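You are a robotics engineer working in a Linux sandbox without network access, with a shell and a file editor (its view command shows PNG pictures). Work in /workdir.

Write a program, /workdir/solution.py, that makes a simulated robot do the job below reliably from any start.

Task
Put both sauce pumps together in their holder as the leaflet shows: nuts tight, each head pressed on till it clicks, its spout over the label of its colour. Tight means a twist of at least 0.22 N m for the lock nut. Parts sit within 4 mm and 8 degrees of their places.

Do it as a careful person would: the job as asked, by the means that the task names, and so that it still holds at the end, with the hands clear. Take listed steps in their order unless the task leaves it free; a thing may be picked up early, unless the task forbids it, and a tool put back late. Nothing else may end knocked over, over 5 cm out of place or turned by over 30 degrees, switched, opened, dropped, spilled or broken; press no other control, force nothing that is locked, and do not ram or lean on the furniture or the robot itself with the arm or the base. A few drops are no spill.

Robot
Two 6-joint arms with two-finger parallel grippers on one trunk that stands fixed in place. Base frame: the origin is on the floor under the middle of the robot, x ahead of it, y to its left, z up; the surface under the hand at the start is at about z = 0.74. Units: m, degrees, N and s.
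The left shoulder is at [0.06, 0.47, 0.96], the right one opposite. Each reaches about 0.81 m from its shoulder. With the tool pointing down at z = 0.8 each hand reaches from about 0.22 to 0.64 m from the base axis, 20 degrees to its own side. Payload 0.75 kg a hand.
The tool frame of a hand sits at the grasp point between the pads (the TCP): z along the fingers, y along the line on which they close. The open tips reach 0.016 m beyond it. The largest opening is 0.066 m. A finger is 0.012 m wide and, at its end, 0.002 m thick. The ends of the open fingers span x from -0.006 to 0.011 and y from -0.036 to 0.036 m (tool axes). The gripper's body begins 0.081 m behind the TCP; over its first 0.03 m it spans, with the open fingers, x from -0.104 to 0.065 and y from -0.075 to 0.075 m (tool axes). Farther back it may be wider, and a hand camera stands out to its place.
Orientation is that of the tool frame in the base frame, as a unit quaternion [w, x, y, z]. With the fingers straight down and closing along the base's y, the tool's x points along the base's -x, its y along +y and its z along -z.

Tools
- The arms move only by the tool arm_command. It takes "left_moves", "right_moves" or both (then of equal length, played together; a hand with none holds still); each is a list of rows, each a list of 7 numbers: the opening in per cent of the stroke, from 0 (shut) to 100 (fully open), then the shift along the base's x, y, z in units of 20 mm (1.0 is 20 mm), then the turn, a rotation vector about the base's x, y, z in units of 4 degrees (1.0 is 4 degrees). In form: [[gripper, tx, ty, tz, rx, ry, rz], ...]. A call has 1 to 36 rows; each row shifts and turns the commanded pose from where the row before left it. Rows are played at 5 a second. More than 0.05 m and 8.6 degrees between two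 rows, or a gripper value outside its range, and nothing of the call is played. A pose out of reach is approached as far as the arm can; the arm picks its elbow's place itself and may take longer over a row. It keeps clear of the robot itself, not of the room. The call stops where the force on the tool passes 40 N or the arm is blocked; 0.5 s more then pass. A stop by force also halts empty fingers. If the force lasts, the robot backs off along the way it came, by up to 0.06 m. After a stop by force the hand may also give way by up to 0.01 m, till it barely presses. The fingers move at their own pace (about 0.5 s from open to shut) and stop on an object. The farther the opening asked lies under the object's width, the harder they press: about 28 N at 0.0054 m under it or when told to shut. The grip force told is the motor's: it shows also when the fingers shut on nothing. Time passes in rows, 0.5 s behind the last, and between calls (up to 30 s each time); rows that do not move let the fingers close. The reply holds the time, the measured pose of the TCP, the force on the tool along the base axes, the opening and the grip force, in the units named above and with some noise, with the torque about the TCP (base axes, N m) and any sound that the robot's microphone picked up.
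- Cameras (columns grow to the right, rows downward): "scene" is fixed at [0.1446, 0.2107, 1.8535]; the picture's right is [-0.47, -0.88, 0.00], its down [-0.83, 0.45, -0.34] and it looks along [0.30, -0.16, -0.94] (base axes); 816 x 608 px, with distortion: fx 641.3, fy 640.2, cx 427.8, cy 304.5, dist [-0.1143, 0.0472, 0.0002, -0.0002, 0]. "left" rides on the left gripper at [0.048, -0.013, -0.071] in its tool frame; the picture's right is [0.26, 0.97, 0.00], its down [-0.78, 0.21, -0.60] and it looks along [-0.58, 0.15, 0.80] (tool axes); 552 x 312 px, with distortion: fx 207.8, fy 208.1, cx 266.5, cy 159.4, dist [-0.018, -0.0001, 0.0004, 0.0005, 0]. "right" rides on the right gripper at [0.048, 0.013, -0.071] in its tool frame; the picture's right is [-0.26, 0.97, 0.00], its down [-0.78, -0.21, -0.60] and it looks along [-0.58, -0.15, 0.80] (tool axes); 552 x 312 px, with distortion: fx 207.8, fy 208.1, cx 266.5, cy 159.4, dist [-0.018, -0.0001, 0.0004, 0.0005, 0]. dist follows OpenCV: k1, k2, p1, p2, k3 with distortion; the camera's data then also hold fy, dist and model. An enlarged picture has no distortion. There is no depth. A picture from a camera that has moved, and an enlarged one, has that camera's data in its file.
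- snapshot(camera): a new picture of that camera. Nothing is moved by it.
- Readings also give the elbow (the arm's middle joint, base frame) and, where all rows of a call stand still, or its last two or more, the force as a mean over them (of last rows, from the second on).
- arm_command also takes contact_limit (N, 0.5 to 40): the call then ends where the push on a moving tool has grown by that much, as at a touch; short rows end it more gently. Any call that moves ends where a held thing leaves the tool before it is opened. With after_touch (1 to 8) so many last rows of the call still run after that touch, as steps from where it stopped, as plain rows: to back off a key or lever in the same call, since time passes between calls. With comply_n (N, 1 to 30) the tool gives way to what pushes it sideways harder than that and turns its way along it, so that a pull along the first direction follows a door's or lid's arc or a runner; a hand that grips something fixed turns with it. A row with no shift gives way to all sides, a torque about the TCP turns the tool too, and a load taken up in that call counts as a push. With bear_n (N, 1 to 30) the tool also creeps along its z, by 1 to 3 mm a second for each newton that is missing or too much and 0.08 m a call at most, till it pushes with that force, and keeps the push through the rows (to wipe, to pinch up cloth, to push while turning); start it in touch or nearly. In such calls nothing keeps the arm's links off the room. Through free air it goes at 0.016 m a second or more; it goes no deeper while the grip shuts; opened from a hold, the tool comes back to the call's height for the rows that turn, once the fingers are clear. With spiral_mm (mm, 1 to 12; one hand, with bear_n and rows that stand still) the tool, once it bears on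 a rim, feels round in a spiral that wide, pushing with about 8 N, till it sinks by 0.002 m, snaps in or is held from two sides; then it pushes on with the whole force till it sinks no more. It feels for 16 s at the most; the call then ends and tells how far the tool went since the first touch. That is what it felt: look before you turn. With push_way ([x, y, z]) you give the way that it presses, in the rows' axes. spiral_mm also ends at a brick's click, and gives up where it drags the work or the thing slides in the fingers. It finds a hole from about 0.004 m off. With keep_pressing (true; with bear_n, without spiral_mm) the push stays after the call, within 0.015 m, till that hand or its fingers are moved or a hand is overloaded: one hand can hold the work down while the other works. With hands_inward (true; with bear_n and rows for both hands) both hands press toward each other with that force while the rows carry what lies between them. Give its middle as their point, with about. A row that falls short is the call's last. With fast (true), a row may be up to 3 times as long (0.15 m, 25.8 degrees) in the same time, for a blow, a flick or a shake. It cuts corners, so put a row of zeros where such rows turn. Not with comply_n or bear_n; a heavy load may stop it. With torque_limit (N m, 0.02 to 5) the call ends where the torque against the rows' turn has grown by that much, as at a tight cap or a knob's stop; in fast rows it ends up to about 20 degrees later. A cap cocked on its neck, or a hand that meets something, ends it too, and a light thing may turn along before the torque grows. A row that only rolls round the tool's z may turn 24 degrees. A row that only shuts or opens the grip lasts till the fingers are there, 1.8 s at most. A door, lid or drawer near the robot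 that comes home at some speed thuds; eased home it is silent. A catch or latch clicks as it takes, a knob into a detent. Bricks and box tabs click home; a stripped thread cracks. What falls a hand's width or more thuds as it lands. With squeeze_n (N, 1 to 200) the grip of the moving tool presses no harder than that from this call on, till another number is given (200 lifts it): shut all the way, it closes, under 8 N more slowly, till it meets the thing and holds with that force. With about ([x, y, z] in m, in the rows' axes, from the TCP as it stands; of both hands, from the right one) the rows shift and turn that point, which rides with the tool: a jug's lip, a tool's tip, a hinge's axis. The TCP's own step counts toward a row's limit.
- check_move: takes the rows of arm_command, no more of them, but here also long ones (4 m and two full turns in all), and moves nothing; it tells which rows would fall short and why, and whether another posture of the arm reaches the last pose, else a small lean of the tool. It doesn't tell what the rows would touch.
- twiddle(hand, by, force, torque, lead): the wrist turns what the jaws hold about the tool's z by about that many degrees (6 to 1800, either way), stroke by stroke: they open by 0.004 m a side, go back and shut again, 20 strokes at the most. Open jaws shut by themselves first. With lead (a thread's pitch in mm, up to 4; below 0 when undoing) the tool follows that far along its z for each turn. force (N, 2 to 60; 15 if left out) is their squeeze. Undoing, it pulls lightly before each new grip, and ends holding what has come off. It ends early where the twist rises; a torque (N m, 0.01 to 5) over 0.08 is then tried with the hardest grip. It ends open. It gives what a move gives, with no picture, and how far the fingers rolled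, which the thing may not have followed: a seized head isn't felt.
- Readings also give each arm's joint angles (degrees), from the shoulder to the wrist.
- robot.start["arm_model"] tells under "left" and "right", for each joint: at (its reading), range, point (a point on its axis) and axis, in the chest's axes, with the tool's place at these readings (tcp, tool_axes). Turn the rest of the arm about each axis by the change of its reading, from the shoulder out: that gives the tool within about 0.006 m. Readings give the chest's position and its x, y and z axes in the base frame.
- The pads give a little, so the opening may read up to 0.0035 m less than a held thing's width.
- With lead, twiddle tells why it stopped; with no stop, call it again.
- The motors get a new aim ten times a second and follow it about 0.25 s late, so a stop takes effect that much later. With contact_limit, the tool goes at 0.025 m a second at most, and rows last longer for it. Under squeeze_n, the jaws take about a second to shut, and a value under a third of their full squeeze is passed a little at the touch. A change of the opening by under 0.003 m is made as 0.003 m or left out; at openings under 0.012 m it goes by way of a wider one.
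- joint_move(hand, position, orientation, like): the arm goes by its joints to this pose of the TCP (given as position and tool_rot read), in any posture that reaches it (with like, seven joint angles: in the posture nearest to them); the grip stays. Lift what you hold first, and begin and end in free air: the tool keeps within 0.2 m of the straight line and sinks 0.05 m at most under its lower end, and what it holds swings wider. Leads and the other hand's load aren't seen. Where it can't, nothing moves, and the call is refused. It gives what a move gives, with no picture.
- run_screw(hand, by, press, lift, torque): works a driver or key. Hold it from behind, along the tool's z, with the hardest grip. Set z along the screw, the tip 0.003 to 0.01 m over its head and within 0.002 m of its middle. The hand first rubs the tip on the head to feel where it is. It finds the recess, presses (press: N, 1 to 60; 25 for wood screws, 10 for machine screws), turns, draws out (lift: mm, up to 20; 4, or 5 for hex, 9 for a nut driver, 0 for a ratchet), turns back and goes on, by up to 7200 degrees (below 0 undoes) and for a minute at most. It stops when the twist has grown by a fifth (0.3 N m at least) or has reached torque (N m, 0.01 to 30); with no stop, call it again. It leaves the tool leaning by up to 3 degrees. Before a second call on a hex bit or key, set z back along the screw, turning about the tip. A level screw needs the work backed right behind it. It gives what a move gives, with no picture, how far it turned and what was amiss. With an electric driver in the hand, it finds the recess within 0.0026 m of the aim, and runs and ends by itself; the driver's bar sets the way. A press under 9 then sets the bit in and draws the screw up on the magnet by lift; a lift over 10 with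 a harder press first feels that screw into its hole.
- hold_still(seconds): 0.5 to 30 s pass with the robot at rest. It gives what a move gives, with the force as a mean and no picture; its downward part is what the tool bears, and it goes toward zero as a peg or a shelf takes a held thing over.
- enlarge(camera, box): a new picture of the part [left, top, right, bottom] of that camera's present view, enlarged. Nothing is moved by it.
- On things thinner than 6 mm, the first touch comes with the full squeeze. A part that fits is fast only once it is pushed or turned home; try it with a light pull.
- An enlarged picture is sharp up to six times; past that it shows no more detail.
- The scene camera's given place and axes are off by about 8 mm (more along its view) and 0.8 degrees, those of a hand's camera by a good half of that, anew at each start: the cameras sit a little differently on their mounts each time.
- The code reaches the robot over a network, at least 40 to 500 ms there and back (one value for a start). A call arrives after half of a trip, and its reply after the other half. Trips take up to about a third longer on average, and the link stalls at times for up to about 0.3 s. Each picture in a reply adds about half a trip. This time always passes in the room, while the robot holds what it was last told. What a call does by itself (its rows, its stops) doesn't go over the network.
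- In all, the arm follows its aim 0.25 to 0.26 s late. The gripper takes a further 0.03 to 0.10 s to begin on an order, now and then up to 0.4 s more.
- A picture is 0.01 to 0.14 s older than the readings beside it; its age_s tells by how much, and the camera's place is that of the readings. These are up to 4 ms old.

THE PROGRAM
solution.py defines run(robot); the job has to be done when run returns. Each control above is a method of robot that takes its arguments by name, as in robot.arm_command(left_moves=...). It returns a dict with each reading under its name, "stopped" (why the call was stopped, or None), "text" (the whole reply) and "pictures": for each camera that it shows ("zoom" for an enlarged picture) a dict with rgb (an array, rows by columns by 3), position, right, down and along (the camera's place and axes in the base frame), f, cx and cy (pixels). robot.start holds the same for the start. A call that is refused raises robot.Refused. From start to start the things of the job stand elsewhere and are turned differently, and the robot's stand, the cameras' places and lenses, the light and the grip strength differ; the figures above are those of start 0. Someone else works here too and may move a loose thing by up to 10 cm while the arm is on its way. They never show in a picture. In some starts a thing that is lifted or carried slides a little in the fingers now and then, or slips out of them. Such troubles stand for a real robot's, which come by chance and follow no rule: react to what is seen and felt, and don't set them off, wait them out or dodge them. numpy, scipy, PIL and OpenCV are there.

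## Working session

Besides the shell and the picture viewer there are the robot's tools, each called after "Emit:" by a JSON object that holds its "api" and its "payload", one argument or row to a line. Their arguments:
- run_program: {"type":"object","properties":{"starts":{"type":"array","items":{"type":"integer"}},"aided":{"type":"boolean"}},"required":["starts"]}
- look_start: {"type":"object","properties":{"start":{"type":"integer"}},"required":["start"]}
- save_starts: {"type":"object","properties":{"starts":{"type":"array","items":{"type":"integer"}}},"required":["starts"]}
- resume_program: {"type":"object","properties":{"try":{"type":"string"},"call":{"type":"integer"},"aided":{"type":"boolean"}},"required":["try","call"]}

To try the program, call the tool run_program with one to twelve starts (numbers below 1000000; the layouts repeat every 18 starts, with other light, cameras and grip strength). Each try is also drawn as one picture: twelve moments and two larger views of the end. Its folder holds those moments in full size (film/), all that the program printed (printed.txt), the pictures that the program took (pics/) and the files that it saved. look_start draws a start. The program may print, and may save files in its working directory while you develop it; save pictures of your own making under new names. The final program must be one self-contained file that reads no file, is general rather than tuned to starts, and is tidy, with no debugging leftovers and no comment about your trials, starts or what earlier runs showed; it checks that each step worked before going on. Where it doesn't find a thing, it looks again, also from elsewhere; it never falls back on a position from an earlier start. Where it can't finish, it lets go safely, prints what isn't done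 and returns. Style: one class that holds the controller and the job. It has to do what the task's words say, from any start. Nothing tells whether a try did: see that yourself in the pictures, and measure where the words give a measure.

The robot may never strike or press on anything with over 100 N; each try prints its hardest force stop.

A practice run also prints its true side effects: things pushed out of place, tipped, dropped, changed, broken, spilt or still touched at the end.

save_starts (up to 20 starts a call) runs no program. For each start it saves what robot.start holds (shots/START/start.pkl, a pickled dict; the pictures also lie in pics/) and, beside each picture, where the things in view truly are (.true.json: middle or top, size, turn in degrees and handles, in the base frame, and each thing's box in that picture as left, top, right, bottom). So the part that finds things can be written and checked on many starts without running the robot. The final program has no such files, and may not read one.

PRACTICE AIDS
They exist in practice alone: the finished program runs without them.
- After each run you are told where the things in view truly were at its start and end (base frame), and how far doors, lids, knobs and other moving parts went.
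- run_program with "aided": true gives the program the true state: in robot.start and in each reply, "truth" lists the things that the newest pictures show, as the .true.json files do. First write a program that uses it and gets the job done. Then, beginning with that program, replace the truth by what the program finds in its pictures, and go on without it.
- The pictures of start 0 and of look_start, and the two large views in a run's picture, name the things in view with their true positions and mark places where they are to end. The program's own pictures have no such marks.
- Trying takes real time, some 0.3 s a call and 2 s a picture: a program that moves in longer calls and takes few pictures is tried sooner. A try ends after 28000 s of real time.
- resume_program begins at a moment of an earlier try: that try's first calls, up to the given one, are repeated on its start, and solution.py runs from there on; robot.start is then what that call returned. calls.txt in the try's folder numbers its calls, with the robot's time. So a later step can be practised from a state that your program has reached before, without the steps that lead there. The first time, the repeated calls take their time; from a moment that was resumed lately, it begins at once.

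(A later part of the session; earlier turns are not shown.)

```bash
cd /workdir && sed -n 1,330p src/e2_job.py
```

```text
    # ------------------------------------------------------------ bringing the holder within reach

    def overreach(self, T, limit):
        """How far the pockets of the holder at T lie beyond that distance from the shoulders."""
        pockets = apply(T, [(pump.x, 0, 0) for pump in self.pumps])
        return max(0, *(norm((pockets - arm.points[1])[:, :2]).max() - limit for arm in self.arms))

    def effort(self, arm, G, shift, force):
        """A cost for shoving by shift from the tool pose G with that force.

        The soft arm's command has to run ahead of it, but neither too far nor into the trunk."""
        cost = self.strain(arm, G) + self.strain(arm, pose(shift) @ G)
        if cost > 20:
            return 100
        q = self.joints_for(arm, pose(shift) @ G, arm.q)
        J = jacobian(*chain(arm, q)[1:], G[:3, 3] + shift)[:3]
        lead = J @ (force * unit(shift) @ J / STIFFNESS)
        rear = apply(G, np.r_[hand_points(0.), [[0, 0, -.2]]])[:, 0].min() + min(shift[0] + lead[0], -.005)
        return cost + (max(norm(lead) - .055, 0) / .006) ** 2 + (max(TRUNK - rear, 0) / .005) ** 2 + 100 * (q[1] > 66 * DEG)

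    def shove(self, arm, shift, lift=0.):
        """Move the hand, and the holder with it, by shift with just the force that this takes.

        Lifting a gripped wall a little takes weight off the holder's foot. Gives the shift made."""
        start, way, made, push, up = self.tool(arm), unit(shift), np.zeros(3), 2., 1000 * lift
        for _ in range(45):
            ahead = min(made @ way + .01, norm(shift))
            G = pose(ahead * way + lift * UP) @ start
            self.bear(arm, self.joints_for(arm, G, arm.q), push * way + up * UP, G[:3, 3])
            log('   shove %.1f %.1f' % (push, up), gap(self.tool(arm), start) * S, self.reply[arm.name + '_force'], arm.lag / DEG)
            made = (self.tool(arm) - start)[:3, 3]
            push, up = push + 80 * (ahead - made @ way), np.clip(up + 400 * (lift - made[2]), 0, 4000 * lift)
            if made @ way > norm(shift) - .005 or push > 22 or self.stop:
                break
        self.bear(arm, self.joints_for(arm, raised(self.tool(arm), -lift), arm.q), np.zeros(3), self.tool(arm)[:3, 3])
        return made * [1, 1, 0]

    def holder_moved(self, arm, T):
        """The arm has moved the holder to about T. Have the other one see where it is."""
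        self.suppose(self.holder, T, (.008, .0003, .03 * DEG, 5 * DEG))
        self.check_holder(self.other(arm))

    def way_home(self, T):
        """The shift and the turn that would take the holder from T back to where it stood."""
        home = self.holder.home
        return (apply(home, HOLDER_MIDDLE) - apply(T, HOLDER_MIDDLE)) * [1, 1, 0], gap(home, T)[5]

    def misplaced(self, T):
        """How far the holder at T is out of place, a turn of 30 degrees counting as 0.05."""
        shift, angle = self.way_home(T)
        return np.hypot(norm(shift), .05 * angle / (30 * DEG))

    def free_way(self):
        """A test of whether the holder gets to a pose without coming near the trays or the loose parts."""
        holder = self.holder
        taken = np.concatenate([self.trays, *(self.points_of(thing) for thing in self.things[1:] if thing.on is None)])
        least = min(.012, clearance(taken, [(holder.shape, holder.T)])) - .001
        return lambda T: all(clearance(taken, [(holder.shape, between(holder.T, T, s))]) > least for s in (1, .5))

    def plan_drag(self):
        """The least shift that brings the pockets within reach and is easy to undo."""
        T, steps, free = self.holder.T, np.arange(-.136, .137, .008), self.free_way()
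        sideways = heading(wrap(bearing(T[:, 0]), np.pi / 2) + np.pi / 2)
        room_behind = max(self.points_of(self.holder)[:, 0].min() - .26, .001)

        def cost(shift):
            end = pose(shift) @ T
            return norm(shift) + 5 * self.overreach(end, .685) + 3 * max(abs(self.way_home(end)[0] @ sideways) - .03, 0)
        shifts = sorted(np.stack(np.meshgrid(steps, steps, [0.]), -1).reshape(-1, 3), key=cost)
        return next((shift for shift in shifts if shift[0] > -room_behind and free(pose(shift) @ T)), np.zeros(3))

    def drag(self, shift, tired):
        """Take the holder by a wall and pull it by shift, if may be not with the tired arm. Gives the arm used."""
        holder, options = self.holder, []
        for arm, (point, along), tilt in product(self.arms, WALLS, np.array([25, 35, 45]) * DEG):
            for hold in (aimed(point, yaw, tilt, .004) for yaw in (along, along + np.pi)):
                G, lever_arm = holder.T @ hold, holder.T[:3, :3] @ point
                cost = self.strain(arm, raised(G, .03)) + self.effort(arm, G, shift, DRAGGING_FORCE) + tilt + 3 * (arm is tired)
                cost += (np.cross(lever_arm, unit(shift))[2] / .015) ** 2 - 20 * lever_arm @ unit(shift)
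                cost += 100 * (self.room(arm, pose(shift) @ G, .05, self.bodies([holder])) < .015)
                options.append((cost, (arm, hold)))
        arm, hold = best(options)
        log('drag', shift * 1000, arm.name, hold[:3, 3] * 1000, min(o[0] for o in options))
        self.park(self.other(arm))
        arm.opening = .05
        self.travel(arm, raised(holder.T @ hold, .04))
        self.look(arm, [holder])
        self.glide(arm, raised(holder.T @ hold, .006))
        self.settle_at(arm, lambda: holder.T @ hold, .002, .004)
        self.set_grip(arm, 0, squeeze_n=200)
        made = self.shove(arm, shift, lift=.004) if .01 < arm.width < .03 else np.zeros(3)
        self.set_grip(arm, .05)
        self.rise(arm, .06)
        self.holder_moved(arm, pose(made) @ holder.T)
        log('dragged', made * 1000, gap(holder.T, holder.home) * S, truth_of(self, holder), self.overreach(holder.T, .6))
        return arm

    def draw_holder_near(self):
        """Pull the holder no farther than it takes for both arms to reach both pockets."""
        arm = None
        for _ in range(4):
            shift = self.plan_drag() if self.overreach(self.holder.T, .694) else np.zeros(3)
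            if norm(shift) < .01:
                break
            arm = self.drag(shift, arm)
        if self.overreach(self.holder.T, .71):
            raise RuntimeError('the holder could not be brought within reach')

    def pushed(self, point, shift):
        """Where the holder ends when that point is pushed by shift, and the share of its friction that this takes."""
        middle = apply(self.holder.T, HOLDER_MIDDLE)
        aside = np.cross(point - middle, unit(shift))[2] / FOOT_RADIUS
        share = 1 / np.hypot(1, aside)
        return about(middle, np.r_[shift, 0, 0, norm(shift) * aside / FOOT_RADIUS] * share ** 2) @ self.holder.T, share

    def plan_push(self, friction):
        """The arm, tool pose, point and shift of the push that brings the holder nearest to its place.

        The fingertips slide on the holder's sides, so it can only be pushed square to one of them."""
        T, others, free, options = self.holder.T, self.bodies([self.holder]), self.free_way(), [(100, None)]
        for (inward, middle, span), aside, length in product(SIDES, (-1, -.5, 0, .5, 1), (.025, .05, .08)):
            way = T[:3, :3] @ heading(inward)
            point = apply(T, middle) + aside * span * np.cross(UP, way)
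            end, share = self.pushed(point, length * way)
            if self.misplaced(end) > self.misplaced(T) - .15 * length or not free(end):
                continue
            for swerve, tilt in product(np.arange(-45, 46, 15) * DEG, np.arange(20, 61, 10) * DEG):
                G = aimed(point - .008 * way, bearing(way) + swerve, tilt, .0183) @ pose(-PAD)
                hand = apply(G, hand_points(0.))
                if clearance(hand, self.bodies()) > .002 and clearance(hand, others) > .012:
                    cost = 100 * self.misplaced(end) + swerve ** 2 + tilt
                    options += [(cost + self.effort(arm, G, length * way, share * friction), (arm, G, point, length * way))
                                for arm in self.arms]
        if best(options):  # log
            arm, G, point, shift = best(options)  # log
            log('  touch', arm.name, shift * 1000, apply(inv(T), point) * 1000, round(facing(G) / DEG), round(180 - lean(G) / DEG), min(o[0] for o in options), self.effort(arm, G, shift, friction * self.pushed(point, shift)[1]))
        return best(options)

    def push_holder_back(self):
        """Push the holder with shut fingers till it stands near where it stood."""
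        holder, friction = self.holder, PUSHING_FORCE
        for _ in range(7):
            log('push back', self.way_home(holder.T)[0] * 1000, self.way_home(holder.T)[1] / DEG)
            plan = self.misplaced(holder.T) > .043 and self.plan_push(friction)
            if not plan:
                return
            (arm, G, point, shift), planned = plan, holder.T
            way = unit(shift)
            self.check_holder(arm)
            G = pose(-.008 * way) @ holder.T @ inv(planned) @ G
            arm.opening = 0
            self.travel(arm, raised(G, .07))
            self.glide(arm, G, pace=.012)
            if self.stop:
                raise RuntimeError(f'the {arm.name} hand met something beside the holder')
            made = max(self.shove(arm, shift + .016 * way) @ way - .014, .001)
            friction *= 1.15 if made < norm(shift) / 2 else 1
            self.glide(arm, raised(pose(-.02 * way) @ self.tool(arm), .02))
            self.set_grip(arm, .066)
            expected = self.pushed(point, made * way)[0]  # log
            self.holder_moved(arm, self.pushed(point, made * way)[0])
            log('pushed', made, gap(holder.T, expected) * S, truth_of(self, holder))

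    # ------------------------------------------------------------ taking a part

    def arm_for(self, kind):
        return self.left if kind in ('jar', 'cover') else self.right

    def grasp(self, kind, yaw, tilt):
        """The tool pose, in a round part's frame, that has the part between the middles of the pads."""
        return aimed(UP * WAYS[kind].height, yaw, tilt, WAYS[kind].depth) @ pose(-PAD)

    def holds(self, kind):
        """Tool poses, in the part's frame, at which it may be taken, each with a cost."""
        way, yaws = WAYS[kind], np.arange(0, 360, 10) * DEG
        if kind == 'jar':
            return [(3 * abs(tilt - way.tilts[0]), pose(yaw=yaw) @ aimed((0, side, way.height), 0, tilt, way.depth))
                    for yaw, side, tilt in product(yaws[::9], (-.0443, .0443), way.tilts)]
        if 'head' in kind:
            return [(3 * abs(tilt - way.tilts[0]) + 250 * back, backed(self.grasp(kind, yaw, tilt), back))
                    for yaw, tilt, back in product(yaws[abs(wrap(yaws, np.pi)) < SPOUT_ASIDE], way.tilts, (0, .007))]
        return [(3 * abs(tilt - way.tilts[0]), self.grasp(kind, yaw, tilt)) for yaw, tilt in product(yaws, way.tilts)]

    def placing(self, arm, kind, pump, hold, known):
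        """The best turn for setting a part in with that hold, after its cost. Costs are kept in known."""
        way, seat, options = WAYS[kind], self.seat(kind, pump), []
        others = self.bodies([arm.load, self.holder, *pump.parts.values()])
        for yaw in np.arange(0, 360, 90 if kind in ('jar', 'cover') else 10) * DEG:
            G = seat @ pose(yaw=yaw) @ hold
            key = tuple(np.round(G[:3] * 500).astype(int).flat)
            if key not in known:
                known[key] = max(self.strain(arm, raised(G, .014)), self.strain(arm, raised(G, -way.travel)))
                if known[key] < 120:
                    near = clearance(apply(raised(G, -way.travel), hand_points(way.gape)), others)
                    known[key] += (max(.02 - near, 0) / .006) ** 2
            left_to_turn = abs(wrap(yaw - SPOUT_WAY)) if 'head' in kind else 0
            options.append((known[key] + min(5 * left_to_turn, .6) + .2 * left_to_turn, yaw))
        return min(options)

    def meets_rim(self, part, G):
        """Whether open fingers at G, round a part on the bare worktop, would come down on the rim of a tray."""
        hand = apply(G, hand_points(WAYS[part.kind].gape))
        tips = hand[hand[:, 2] < part.T[2, 3] + .008]
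        return part.T[2, 3] < TRAY - .001 and cdist(tips[:, :2], self.trays[:, :2]).min(initial=1) < .012

    def choose_hold(self, arm, parts, pump, attempt):
        """The handiest of the parts and the hold for it, if there is any. Later attempts lean to other holds."""
        options, known, chance = [(100, None)], {}, np.random.default_rng(attempt)
        for part in parts:
            way, others = WAYS[part.kind], self.bodies([part, *(pump.parts.values() if self.over_seat(part, pump) else ())])
            for cost, hold in self.holds(part.kind):
                G = part.T @ hold
                cost += max(self.strain(arm, G), self.strain(arm, raised(G, .04))) + min(attempt, 2) * .4 * chance.random()
                if cost < 20:
                    near = min(self.room(arm, raised(G, up), way.gape, others) for up in (0, .03))
                    cost += (max(.015 - near, 0) / .005) ** 2 + 4 * self.meets_rim(part, G)
                    cost += self.placing(arm, part.kind, pump, hold, known)[0] if part.kind != 'ball' else 8 * lean(-hold)
                    options.append((cost + 100 * (near < .002), (part, hold)))
        log('  hold cost %.1f' % min(o[0] for o in options), arm.name)
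        return best(options)

    def over_seat(self, part, pump):
        return norm(gap(self.where(part), self.seat(part.kind, pump))[:2]) < .02

    def confirm(self, arm, part, least_colour):
        """See that the part still stands where the hand is going."""
        memory = self.remember()
        support = self.look(arm, [part])[0]
        colour = tinted([self.view], colours(part.shape, part.T), part.T)[0]
        log('      colour %.2f' % colour)
        if support < (CONFIRMED if lean(part.T) < 30 * DEG else SEEN) or colour < least_colour:
            self.recall(memory)
            part.lost = True
            raise RuntimeError(f'the {part.kind} is not where it was')

    def shut_on(self, arm, part, grip, goal):
        """Bring the open fingers to goal(0) round the part, shut them and feel that they have it."""
        higher = 0.
        for _ in range(4):
            self.settle_at(arm, lambda: goal(higher), grip.grasp, 2 * grip.grasp)
            self.set_grip(arm, 0, squeeze_n=grip.squeeze)
            log('  shut', arm.width, self.reply[arm.name + '_finger_force'], gap(self.tool(arm), goal(0)) * S)
            on_its_cup = part.kind == 'ball' and arm.width > grip.widths[1]
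            if not on_its_cup:
                break
            higher = gap(self.tool(arm), goal(0))[2] + .0016
            self.set_grip(arm, grip.gape)
        if not grip.widths[0] < arm.width < grip.widths[1]:
            raise RuntimeError(f'the fingers missed the {part.kind}')
        arm.load, arm.grip, arm.taken_at = part, grip, self.tool(arm)
        self.suppose(part, self.where(part), (.0015, .001, 2 * DEG, 2 * DEG), arm)
        if part.kind == 'spring' and grip is WAYS['spring']:
            part.shape = spring_model(part.phase, held=True)
            self.loosen(part, (.0015, 0, 2 * DEG, 0))

    def pick(self, arm, part, hold, grip, pump):
        def goal(height):
            return raised(part.T @ hold, height)
        if norm(gap(self.tool(self.other(arm)), goal(0))[:2]) < .17:
            self.park(self.other(arm))
        arm.opening = grip.gape
        self.travel(arm, self.within_reach(arm, goal(.04)))
        self.loosen(part, (.002, 0, 0, 2 * DEG))
        if part.kind == 'spring':
            self.find_coils(self.photograph(arm, widened(self.points_of(part), .012)), part)
        self.confirm(arm, part, .25)
        self.glide(arm, goal(.02), goal(.008))
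        self.confirm(arm, part, 0)
        self.shut_on(arm, part, grip, goal)
        self.lift_clear(arm, pump)
        self.look(arm, [part])
        if part.kind == 'ball':
            middle, known = apply(part.T, UP * .008), {}
            frames = [pose(middle, aimed(middle, 0, tilt * DEG)[:3, :3].T) @ pose(UP * -.008) for tilt in (25, 30, 35, 40)]
            part.T = best((self.placing(arm, 'ball', pump, inv(T), known)[0] - 3 * lean(T), T) for T in frames)
            self.loosen(part, (.001, .001, 0, 0), 0.)

    def lift_clear(self, arm, pump):
        """Lift the held part straight off its stand, or out of the pump."""
        part = arm.load
        depth = gap(self.seat(part.kind, pump), self.where(part))[2]
        self.rise(arm, max(depth + .018, .005) if self.over_seat(part, pump) else .035, pace=.015)

    def take(self, kind, pump, attempt):
        """Pick up a part of that kind: if may be one that stands upright, and with the usual hand."""
        usual, parts = self.arm_for(kind), [part for part in self.parts[kind] if part.home is None]
        parts = [part for part in parts if not part.lost or self.find_again(part, attempt)]
        if not parts:
            raise LookupError(f'the {kind} was not found again')
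        standing = [part for part in parts if lean(part.T) < 30 * DEG]
        standing = [part for part in standing if self.over_seat(part, pump)] or standing
        for arm in (usual, self.other(usual)):
            choice = self.choose_hold(arm, standing, pump, attempt)
            if choice:
                if norm(gap(self.tool(self.other(arm)), self.holder.T)[:2]) < .17:
                    self.park(self.other(arm))
                return self.pick(arm, *choice, WAYS[kind], pump)
        for _, arm, part, hold, grip in sorted(self.spare_holds(parts, attempt), key=lambda option: option[0])[:40]:
            if self.plan_meeting(arm, kind, hold, grip, pump, 0):
                log('  spare hold', arm.name, _, grip.point, round(180 - lean(part.T @ hold) / DEG))
                return self.pick(arm, part, hold, grip, pump)
        raise RuntimeError(f'the {kind} is out of reach')

    # ------------------------------------------------------------ righting a part that has fallen over

    def spare_holds(self, parts, attempt):
        """Ways to take one of the parts from above by a spare grip: cost, arm, part, hold and grip."""
        chance, bodies = np.random.default_rng(attempt), self.bodies()
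        turns = list(product(np.arange(0, 360, 20) * DEG, np.array([-15, 0, 15, 30, 40]) * DEG, np.array([-20, 0, 20]) * DEG))
        for part in parts:
            for rank, grip in enumerate(SPARE_GRIPS.get(part.kind, ())):
                point, axis = apply(part.T, grip.point), part.T[:3, :3] @ grip.axis
                for yaw, tilt, roll in turns:
                    G = aimed(point, bearing(axis) + yaw, tilt, grip.depth) @ pose(-PAD)
                    G = about(point, np.r_[0, 0, 0, roll * heading(bearing(axis) + yaw)]) @ G
                    hand = apply(G, hand_points(grip.gape))
                    near = min(clearance(hand + UP * up, bodies) for up in (0, .03)) if abs(G[:3, 1] @ axis) < .1 else 0
                    if near > .002 and (hand[:, 2] - .1 * norm(hand - point)).min() > TABLE - .001:
                        cramped = (max(.007 - near, 0) / .003) ** 2 + (max(.005 - clearance(hand, self.stands), 0) / .002) ** 2
                        for arm in self.arms:
                            cost = max(self.strain(arm, G), self.strain(arm, raised(G, .04))) + cramped
                            if cost < 20:
                                cost += 3 * abs(roll) + .3 * rank + min(attempt, 3) * .5 * chance.random()
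                                yield cost, arm, part, inv(part.T) @ G, grip

    def ready_pose(self, arm):
        """A pose high over everything, from which the hand can turn any way."""
        return aimed((.33, .27 * arm.side, 1.12), -35 * DEG * arm.side, 20 * DEG)
```

```bash
cd /workdir && sed -n 330,790p src/e2_job.py
```

```text
    def posture(self, arm, G):
        """The joint angles for the tool pose G, after a cost that grows toward their limits."""
        q = self.joints_for(arm, G, self.joints_for(arm, self.ready_pose(arm), arm.rest))
        q[5] = wrap(q[5])
        cost = (q[3] / (100 * DEG)) ** 4 + (q[5] / np.pi) ** 2 + (q[5] / (145 * DEG)) ** 12
        cost += (max(30 * DEG - q[4], q[4] - 105 * DEG, 0) / (8 * DEG)) ** 2
        return cost + 100 * (stretch(arm, G) > REACH - .02 or norm(gap(self.tool(arm, q), G)) > .001), q

    def plan_meeting(self, giver, kind, held, grip, pump, attempt):
        """The pose in which to hold the part out and the other hand's hold on it, if there are any.

        Both hands lean toward each other by the same angle."""
        taker, way, holds, known = self.other(giver), WAYS[kind], [], {}
        options, chance = [(20, None)], np.random.default_rng(attempt)
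        for cost, hold in self.holds(kind):
            near = min(hand_clearance(held, grip.gape, backed(hold, back), way.gape) for back in (0, .015, .03))
            if near > .002:
                cost += (max(.012 - near, 0) / .004) ** 2 + self.placing(taker, kind, pump, hold, known)[0]
                holds.append((cost + min(attempt, 2) * .4 * chance.random(), hold))
        for cost, hold in sorted(holds, key=lambda option: option[0])[:40:2]:
            down, aside = unit(held[:3, 2] + hold[:3, 2]), unit(hold[:3, 2] - held[:3, 2]) * giver.side
            pair = pose((held + hold)[:3, 3] / 2, np.array([np.cross(aside, down), aside, down]).T)
            for place, yaw, tilt in product(MEETING_PLACES, np.array([-25, 0, 25]) * DEG, np.array([-20, 10, 40]) * DEG):
                T = aimed(place, yaw, tilt) @ inv(pair)
                total = cost + self.posture(giver, T @ held)[0]
                if total < min(option[0] for option in options):
                    options.append((total + self.posture(taker, T @ hold)[0], (T, hold)))
        log('  meeting', len(holds), 'cost %.1f' % min(o[0] for o in options))
        return best(options)

    def reorient(self, arm, G):
        """Go to G by the joints, high in the air."""
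        step = self.posture(arm, G)[1] - arm.q
        self.follow(arm, [arm.q + step * s for s in eased(4 + int(abs(step).max() / (5 * DEG)))])
        if self.stop:
            raise RuntimeError(f'the {arm.name} arm was stopped on its way')

    def take_over(self, taker, part, hold):
        """Come at the part in the other hand along the fingers, and shut them on it."""
        def goal(back):
            return backed(self.where(part) @ hold, back)
        self.reorient(taker, goal(.1))
        for back, slack in ((.045, FALLEN), (.02, SLIDE)):
            self.glide(taker, goal(back), pace=.02)
            self.loosen(part, np.array(slack) / 2)
            if self.stop or not self.look(taker, [part], slack=slack)[0]:
                raise RuntimeError(f'the {part.kind} could not be seen in the other hand')
        self.glide(taker, goal(0), pace=.012)
        self.shut_on(taker, part, WAYS[part.kind], goal)

    def hand_over(self, giver, pump, attempt):
        """Pass the part to the other hand, which takes it by the usual grip."""
        taker, part = self.other(giver), giver.load
        plan = self.plan_meeting(giver, part.kind, inv(part.T), giver.grip, pump, attempt)
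        if not plan:
            raise RuntimeError(f'the {part.kind} could not be handed over')
        (T, hold), taker.opening = plan, WAYS[part.kind].gape
        for arm in (taker, giver):
            self.travel(arm, self.ready_pose(arm))
        empty, gape = taker, taker.opening
        try:
            self.reorient(giver, T @ inv(part.T))
            self.look(giver, [part])
            self.take_over(taker, part, hold)
            empty, gape, giver.load, taker.taken_at = giver, giver.grip.gape, None, None
        finally:
            self.set_grip(empty, gape)
            if norm(gap(self.tool(empty), self.ready_pose(empty))[:3]) > .02:
                self.glide(empty, backed(self.tool(empty), .02), backed(self.tool(empty), .1), pace=.02)
            for arm in (empty, self.other(empty)):
                self.reorient(arm, self.ready_pose(arm))
        self.look(taker, [part])

    def spare_place(self, arm):
        """A tool pose that stands the held part on a free place at the arm's own side."""
        options = []
        for x, y, yaw in product((.35, .42, .49), (.22, .3, .38), np.arange(0, 360, 30) * DEG):
            G = pose((x, y * arm.side, TRAY), yaw=yaw) @ inv(arm.load.T)
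            options.append((self.strain(arm, G) - 300 * self.room(arm, G), G))
        return best(options)

    # ------------------------------------------------------------ setting it in

    def member(self, name, pump):
        return self.holder if name == 'holder' else pump.parts[name]

    def seat(self, kind, pump, height=0.):
        """The upright pose of a part at that height over the place where it meets its guide."""
        way = WAYS[kind]
        T = self.where(self.member(way.guide, pump)) @ pose((pump.x * (kind == 'jar'), 0, 0))
        top = .1 if way.guide == 'plunger' else way.mouth
        return pose(apply(T, UP * (top + min(height, 0))) + UP * (way.mouth - top + max(height, 0)), yaw=bearing(T[:, 0]))

    def look_at_joint(self, arm, part, pump, slack=None):
        """Fit the part together with what it goes on. Tells whether its guide was seen, and whether it was."""
        guide, kind = self.member(WAYS[part.kind].guide, pump), part.kind
        below = [pump.parts.get('nut', pump.parts['barrel'])] if guide.kind == 'plunger' else [self.holder] * (kind == 'cover')
        below = [thing for thing in below if thing is not part]
        rim = spots('', .06 if kind in ('jar', 'cover') else .024, -.07 if guide.kind == 'plunger' and below else -.025)[0][1]
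        points = np.r_[self.points_of(part), apply(self.seat(kind, pump), rim)]
        points = points[points[:, 2] >= points[-1, 2] - .001 - .07 * (kind in ('nut', 'collar'))]
        if part.on is arm:
            return self.look(arm, [part, *below, guide], points)[::-1][::len(below) + 1]
        return self.look(arm, [*below, guide, part], points, slack)[-2:]

    def bring(self, arm, part, pump, attempt):
        """Carry the held part over its seat. Gives the tool pose as a function of its height over it."""
        yaw = self.placing(arm, part.kind, pump, inv(part.T), {})[1]

        def goal(height):
            return self.seat(part.kind, pump, height) @ pose(yaw=yaw) @ inv(part.T)
        aside = (0, 0, 30 * DEG, -30 * DEG)[attempt % 4]
        self.watch(self.other(arm), self.seat(part.kind, pump, .01)[:3, 3], facing(goal(0)) + aside)
        self.travel(arm, self.within_reach(arm, goal(.018)))
        return goal

    def line_up(self, arm, part, pump, goal):
        way = WAYS[part.kind]
        self.jostle(pump)
        for _ in range(3):
            self.loosen(part, (.0005, .0007, .5 * DEG, .5 * DEG))
            known = goal(0)
            guide_seen, part_seen = np.any([self.look_at_joint(eye, part, pump) for eye in (arm, self.other(arm))], 0)
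            if not guide_seen:
                self.rise(arm, .03)
                self.check_holder(self.other(arm))
            if not (guide_seen and part_seen):
                raise RuntimeError(f'the {part.kind} or the {way.guide} under it could not be seen')
            change = gap(goal(0) @ part.T, known @ part.T)
            self.settle_at(arm, lambda: goal(.005), way.fit, .0025, part.T)
            log('  off', gap(self.tool(arm) @ part.T, goal(.005) @ part.T) * S, 'change', change * S)
            if norm(change[:3]) < 2.5 * way.fit:
                break

    def offset(self, part, pump):
        """How far the part is aside of its way into the pump, and how deep it is in."""
        T = self.where(part)
        depth = gap(self.seat(part.kind, pump), T)[2]
        return norm(gap(self.seat(part.kind, pump, -depth), T)[:2]), depth

    def enter(self, arm, part, pump, goal):
        """Lower the part in stages, so that it is never pressed hard on a rim."""
        way, soft = WAYS[part.kind], part.kind == 'spring'
        stages = sorted({min(depth, way.travel) for depth in ((.005, .014, 1) if soft else (.009, .025, 1))} - {0})
        for depth in stages:
            if depth == stages[0]:
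                self.rise(arm, self.offset(part, pump)[1] - depth, pace=.015, trust=0)
            else:
                self.glide(arm, goal(-depth), pace=.015, trust=0)
            if depth < .02:
                self.loosen(part, (.0007, .001, 1 * DEG, .5 * DEG))
                self.look_at_joint(self.other(arm), part, pump)
            elif self.offset(part, pump)[1] < depth - .006:
                arm.lag = arm.lag / 2
                self.glide(arm, goal(-depth), pace=.015, trust=0)
            aside, reached = self.offset(part, pump)
            log('  enter %.0f' % (1000 * depth), gap(self.where(part), self.seat(part.kind, pump)) * S, self.reply[arm.name + '_force'])
            least = max(depth - .012, -.001 if 'head' in part.kind else .001 if soft else .002)
            if reached < least or soft and depth < .02 and aside > .0028:
                raise RuntimeError(f'the {part.kind} caught on the {way.guide}')

    def press_on(self, arm, head, pump, goal):
        """Push the held head straight down on its stem, harder and harder, till it clicks."""
        self.sounds, trim = '', np.zeros(6)

        def upright():
            return self.joints_for(arm, goal(-self.offset(head, pump)[1]), arm.q)
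        for force in PRESSES:
            self.bear(arm, upright() + trim, -force * UP, apply(self.where(head), UP * HEAD.height))
            trim = trim + .8 * (upright() - arm.q)
            clicked = 'snap' in self.sounds or 'click' in self.sounds
            log('   press', force, self.reply[arm.name + '_force'], self.reply[arm.name + '_wrist_torque'], gap(self.tool(arm), goal(0)) * S, trim / DEG, arm.width)
            aside, depth = self.offset(head, pump)
            if clicked or self.stop or aside > .007 or force > 12 and depth < .003:
                break
        self.bear(arm, upright(), np.zeros(3), self.tool(arm)[:3, 3])
        self.loosen(head, (.001, .002, 2 * DEG, 1 * DEG))
        self.jostle(pump)
        seen = self.look_at_joint(self.other(arm), head, pump)[1]
        log('  pressed', clicked, seen, np.array(self.offset(head, pump)) * 1000)
        if not (clicked or seen and self.offset(head, pump)[1] > HEAD.mouth - HEAD.rest - .002):
            raise RuntimeError(f'the {head.kind} did not click')

    def put_in_place(self, part, pump, T):
        """Note that the part, last seen at T, has come to rest in the pump."""
        way = WAYS[part.kind]
        bed = self.member(way.bed, pump)
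        yaw = bearing((inv(self.where(bed)) @ T)[:, 0]) if 'head' in part.kind else 0.
        part.home = pose((pump.x * (part.kind == 'jar'), 0, way.rest), yaw=yaw)
        self.suppose(part, self.where(bed) @ part.home, way.play, bed)
        pump.parts[part.kind] = part

    def take_back(self, part, pump, lost):
        """Note that the part is not in its place after all."""
        del pump.parts[part.kind]
        self.suppose(part, self.where(part), (.002, .001, 1 * DEG, 2 * DEG))
        part.home, part.lost = None, lost

    def let_go(self, arm, part, pump):
        """Open the fingers, draw back and see that the part has come to rest in its place."""
        T, helper = self.where(part), self.other(arm)
        arm.load = None
        self.set_grip(arm, WAYS[part.kind].gape)
        self.suppose(part, T, STILL)
        self.rise(arm, .045)
        if part.kind == 'spring':
            part.shape = spring_model(part.phase)
        if part.kind in ('ball', 'spring') and all(self.look_at_joint(eye, part, pump, STILL)[1] for eye in (helper, arm)):
            raise RuntimeError(f'the {part.kind} did not drop into the barrel')
        self.put_in_place(part, pump, T)
        if part.kind not in ('ball', 'spring') and 'head' not in part.kind:
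            self.jostle(pump)
            seen = any([self.look_at_joint(eye, part, pump, STUCK)[1] for eye in (helper, arm)])
            if not seen:
                self.watch(helper, T[:3, 3], facing(self.tool(arm)) + 40 * DEG)
                seen = self.look_at_joint(helper, part, pump, STUCK)[1]
            miss = gap(part.T, part.home)
            log('  seated', seen, miss * S)
            if not seen or norm(miss[:2]) > .005 or abs(miss[2]) > .0035 or norm(miss[3:5]) > 4 * DEG:
                self.take_back(part, pump, not seen)
                raise RuntimeError(f'the {part.kind} did not come to rest in its place')

    def back_off(self, arm):
        """Open the empty hand and take it up and clear."""
        self.set_grip(arm, max(arm.opening, min(arm.width + .02, .066)))
        if self.tool(arm)[2, 3] < 1.02:
            self.rise(arm, .04)

    def carrier(self):
        """The arm that holds a part, if any does."""
        return next((arm for arm in self.arms if arm.load is not None), None)

    def fit_part(self, kind, pump):
        """Take a part of that kind and set it in, trying again after whatever goes wrong."""
        for attempt in range(10):
            try:
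                if attempt and self.carrier():
                    self.lift_clear(self.carrier(), pump)
                elif attempt:
                    for arm in self.arms:
                        self.back_off(arm)
                if not self.carrier():
                    self.take(kind, pump, attempt)
                if self.carrier().grip is not WAYS[kind]:
                    self.hand_over(self.carrier(), pump, attempt)
                arm = self.carrier()
                part = arm.load
                goal = self.bring(arm, part, pump, attempt)
                self.line_up(arm, part, pump, goal)
                self.enter(arm, part, pump, goal)
                if 'head' in kind:
                    self.press_on(arm, part, pump, goal)
                self.let_go(arm, part, pump)
                return
            except RuntimeError as error:
                print(f'Setting in the {kind}: {error}.')
                log('TROUBLE', error)
        raise RuntimeError(f'the {kind} could not be set in')

    # ------------------------------------------------------------ turning nuts and heads

    def grasp_in_place(self, part, yaw, tilt):
        return pose(self.where(part)[:3, 3]) @ self.grasp(part.kind, yaw, tilt)

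    def turning_ranges(self, part, pump):
        """For each arm and tilt, the unbroken ranges of yaws through which the hand can turn the part."""
        way, ranges = WAYS[part.kind], []
        others = self.bodies([self.holder, *pump.parts.values()])
        for arm, tilt in product(self.arms, np.array([25, 30, 35, 40]) * DEG):
            def free(yaw):
                G = self.grasp_in_place(part, yaw, tilt)
                return stretch(arm, G) < REACH - .006 and self.room(arm, G, way.gape, others) > .012
            for usable, yaws in groupby(self.radial(arm, self.where(part)[:3, 3]) + np.arange(-55, 56, 5) * DEG, free):
                if usable:
                    ranges.append((arm, tilt, list(yaws)))
        if not ranges:
            raise RuntimeError(f'the {part.kind} is out of reach')
        return ranges

    def reach_round(self, arm, part, pump, yaw, tilt):
        """Bring the open fingers down round a part that is in place."""
        def goal(height=0.):
            return self.within_reach(arm, raised(self.grasp_in_place(part, yaw, tilt), height))
        if norm(gap(self.tool(self.other(arm)), goal())[:2]) < .3:
            self.park(self.other(arm))
        arm.opening = WAYS[part.kind].gape
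        self.travel(arm, goal(.045))
        self.jostle(pump)
        if not self.look(arm, [pump.parts['cover'], part])[1]:
            raise RuntimeError(f'the {part.kind} could not be seen')
        self.glide(arm, goal(.02), goal(.006))
        self.settle_at(arm, goal, .0012, .0025)

    def swing(self, arm, part, yaw, tilt, sink=0., pace=8 * DEG, **options):
        """Turn the hand round the part to that yaw. Gives how far it has turned."""
        first, path = facing(self.tool(arm)), [arm.q]
        angle = wrap(yaw - first)
        for s in eased(3 + int(1.5 * abs(angle) / pace)):
            path.append(self.joints_for(arm, raised(self.grasp_in_place(part, first + s * angle, tilt), -sink), path[-1]))
        self.follow(arm, path[1:], **options)
        return wrap(facing(self.tool(arm)) - first)

    def screw(self, arm, nut, yaw, tilt):
        """Turn the gripped nut till the hand is at that yaw, and note how far that has sunk it."""
        turned = -self.swing(arm, nut, yaw, tilt, .001, trust=0)
        nut.home = pose(UP * max(nut.T[2, 3] - PITCH * turned / (2 * np.pi), NUT_SEAT))
        nut.T = raised(nut.T, nut.home[2, 3] - nut.T[2, 3])
        log('   screw %.1f' % (turned / DEG), arm.width, self.reply[arm.name + '_wrist_torque'], self.reply[arm.name + '_force'], truth_of(self, nut))

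    def twist_home(self, arm, nut, last, tilt):
        """Turn the gripped nut in short steps toward the yaw last, till it bears the twist. Gives the twists felt."""
        twists = [0.]
        while wrap(facing(self.tool(arm)) - last) > 0 and not self.stop and len(twists) < 20:
            self.screw(arm, nut, facing(self.tool(arm)) - 8 * DEG, tilt)
            twists.append(self.twist[arm.name])
            if min(twists[-2:]) > TWIST or sum(twist > TWIST / 2 for twist in twists) > 5:
                break
        return np.array(twists)

    def tighten(self, pump):
        """Run the nut down in long, light strokes, then twist it home with the full grip."""
        nut, gape = pump.parts['nut'], WAYS['nut'].gape
        arm, tilt, yaws = best((yaws[0] - yaws[-1] + tilt - .4 * (arm is self.right), (arm, tilt, yaws))
                               for arm, tilt, yaws in self.turning_ranges(nut, pump))
        log('  tighten', arm.name, tilt / DEG, yaws[0] / DEG, yaws[-1] / DEG)
        self.reach_round(arm, nut, pump, yaws[-1], tilt)
        twists = np.zeros(2)
        for stroke in range(5 + int(1400 * DEG / max(yaws[-1] - yaws[0], 20 * DEG))):
            free = (nut.T[2, 3] - NUT_SEAT) / PITCH * 2 * np.pi - 20 * DEG
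            final = free < 20 * DEG
            first = (yaws[-1] + 2 * yaws[len(yaws) // 2]) / 3 if final else yaws[-1]
            self.swing(arm, nut, first, tilt, trust=.5)
            if final:
                self.settle_at(arm, lambda: self.grasp_in_place(nut, first, tilt), .001, .002)
                self.set_grip(arm, 0, squeeze_n=200)
                twists = np.r_[twists, self.twist_home(arm, nut, yaws[0], tilt)]
                self.bear(arm, arm.q, np.zeros(3), nut.T[:3, 3])
            else:
                self.set_grip(arm, .048)
                self.screw(arm, nut, max(yaws[0], first - free), tilt)
            self.set_grip(arm, gape)
            if stroke % 3 == 2 or free < 250 * DEG:
                self.jostle(pump)
                self.look(arm, [pump.parts['cover'], nut], slack=STUCK)
            tight = twists[-2:].min() > TWIST or (twists > .85 * TWIST).sum() > 7
            if tight and nut.T[2, 3] < NUT_SEAT + .002:
                nut.home = pose(UP * NUT_SEAT)
                self.rise(arm, .08)
                print(f'The nut of the {pump.colour} pump is tight; it bore a twist of {np.sort(twists)[-2]:.2f} N m.')
                return
        raise RuntimeError('the nut would not come tight')

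    def aim_spout(self, pump, arm):
        """Have the arm look at the head, and turn it till its spout is over the label."""
        head = pump.parts[pump.colour + ' head']
        for _ in range(7):
            self.jostle(pump)
            self.loosen(head, (0, 0, 0, 3 * DEG))
            if not self.look(arm, [pump.parts['nut'], head], slack=(.002, .002, 2 * DEG, 20 * DEG))[1]:
                raise RuntimeError(f'the {head.kind} could not be seen')
            spout = bearing(self.where(head)[:, 0])
            error = wrap(bearing(self.holder.T[:, 0]) + SPOUT_WAY - spout)
            log('  spout error %.1f' % (error / DEG), truth_of(self, head))
            if abs(error) < 3 * DEG:
                return
            options = []
            for hand, tilt, yaws in self.turning_ranges(head, pump):
                for first, angle in product(yaws, (error, error - np.sign(error) * 2 * np.pi)):
                    last, askew = np.clip(first + angle, yaws[0], yaws[-1]), abs(wrap(first - spout, np.pi))
                    if askew < SPOUT_ASIDE and abs(last - first) > DEG:
                        rest = abs(first + angle - last)
                        cost = min(20 * rest, 1) + rest + .3 * (askew + tilt + (hand is not arm))
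                        options.append((cost, (hand, tilt, first, last)))
            if not options:
                break
            arm, tilt, first, last = best(options)
            log('  turn head', arm.name, tilt / DEG, first / DEG, last / DEG)
            self.reach_round(arm, head, pump, first, tilt)
            self.set_grip(arm, 0, squeeze_n=15)
            turned = self.swing(arm, head, facing(self.tool(arm)) + last - first, tilt, pace=6 * DEG, trust=0, torque_limit=.3)
            self.set_grip(arm, WAYS[head.kind].gape)
            head.T = head.T @ pose(yaw=turned)
            self.rise(arm, .04)
        raise RuntimeError(f'the spout of the {head.kind} could not be turned over its label')

    # ------------------------------------------------------------ the job

    def repeat(self, step, *arguments):
        """Do a step, trying again after a look at the holder if it goes wrong."""
        for tries_left in (2, 1, 0):
            try:
                return step(*arguments)
            except RuntimeError as error:
                log('TROUBLE', error)
                if not tries_left:
                    raise
                print(f'Trying again because {error}.')
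                for arm in self.arms:
                    self.back_off(arm)
                self.check_holder(self.arms[tries_left % 2])

    def check_spout(self, pump):
        point = self.where(pump.parts[pump.colour + ' head'])[:3, 3]
        arm = self.nearer_arm(point)
        self.park(self.other(arm))
        self.watch(arm, point, bearing(self.holder.T[:, 0]), (45, 55), .18)
        self.look(arm, [self.holder])
        self.aim_spout(pump, arm)

    def assemble(self):
        self.find_all()
        self.repeat(self.draw_holder_near)
        mark(self, 'found')
        for step in STEPS:
            shoulder = self.arm_for(step).points[1]
            for pump in sorted(self.pumps, key=lambda pump: -norm(apply(self.holder.T, (pump.x, 0, 0)) - shoulder)):
                self.fit_part(pump.colour + ' head' if step == 'head' else step, pump)
                if step == 'nut':
                    self.repeat(self.tighten, pump)
                if step == 'head':
                    self.repeat(self.check_spout, pump)
                self.done.append((step, pump.colour))
                mark(self, step + '_' + pump.colour)
        self.repeat(self.push_holder_back)
        for pump in self.pumps:
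            self.repeat(self.check_spout, pump)
        if norm(self.way_home(self.holder.T)[0]) > .05:
            raise RuntimeError('the holder could not be pushed back to its place')

    def clear_hands(self):
        """Put down what is held, if may be where it was taken, and move both hands away."""
        for arm in self.arms:
            try:
                part = arm.load
                if part is not None:
                    G = self.spare_place(arm) if arm.taken_at is None else arm.taken_at
                    self.rise(arm, .06)
                    self.travel(arm, raised(G, .04))
                    self.approach(arm, G, .03, trust=0)
                    arm.load = None
                    self.suppose(part, self.where(part), NUDGE)
                self.back_off(arm)
                self.park(arm)
            except (RuntimeError, self.robot.Refused) as error:
                print(f'The {arm.name} hand could not be cleared: {error}.')

    def work(self):
        try:
            self.assemble()
            print('Both pumps are put together.')
        except Exception as error:
            log(traceback.format_exc())
            left = [f'{step} of the {colour} pump' for step in STEPS for colour in ('red', 'yellow')
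                    if (step, colour) not in self.done]
            print(f'Stopped because {error}. Not done: {", ".join(left) or "the last checks"}.')
        finally:
            self.clear_hands()
```

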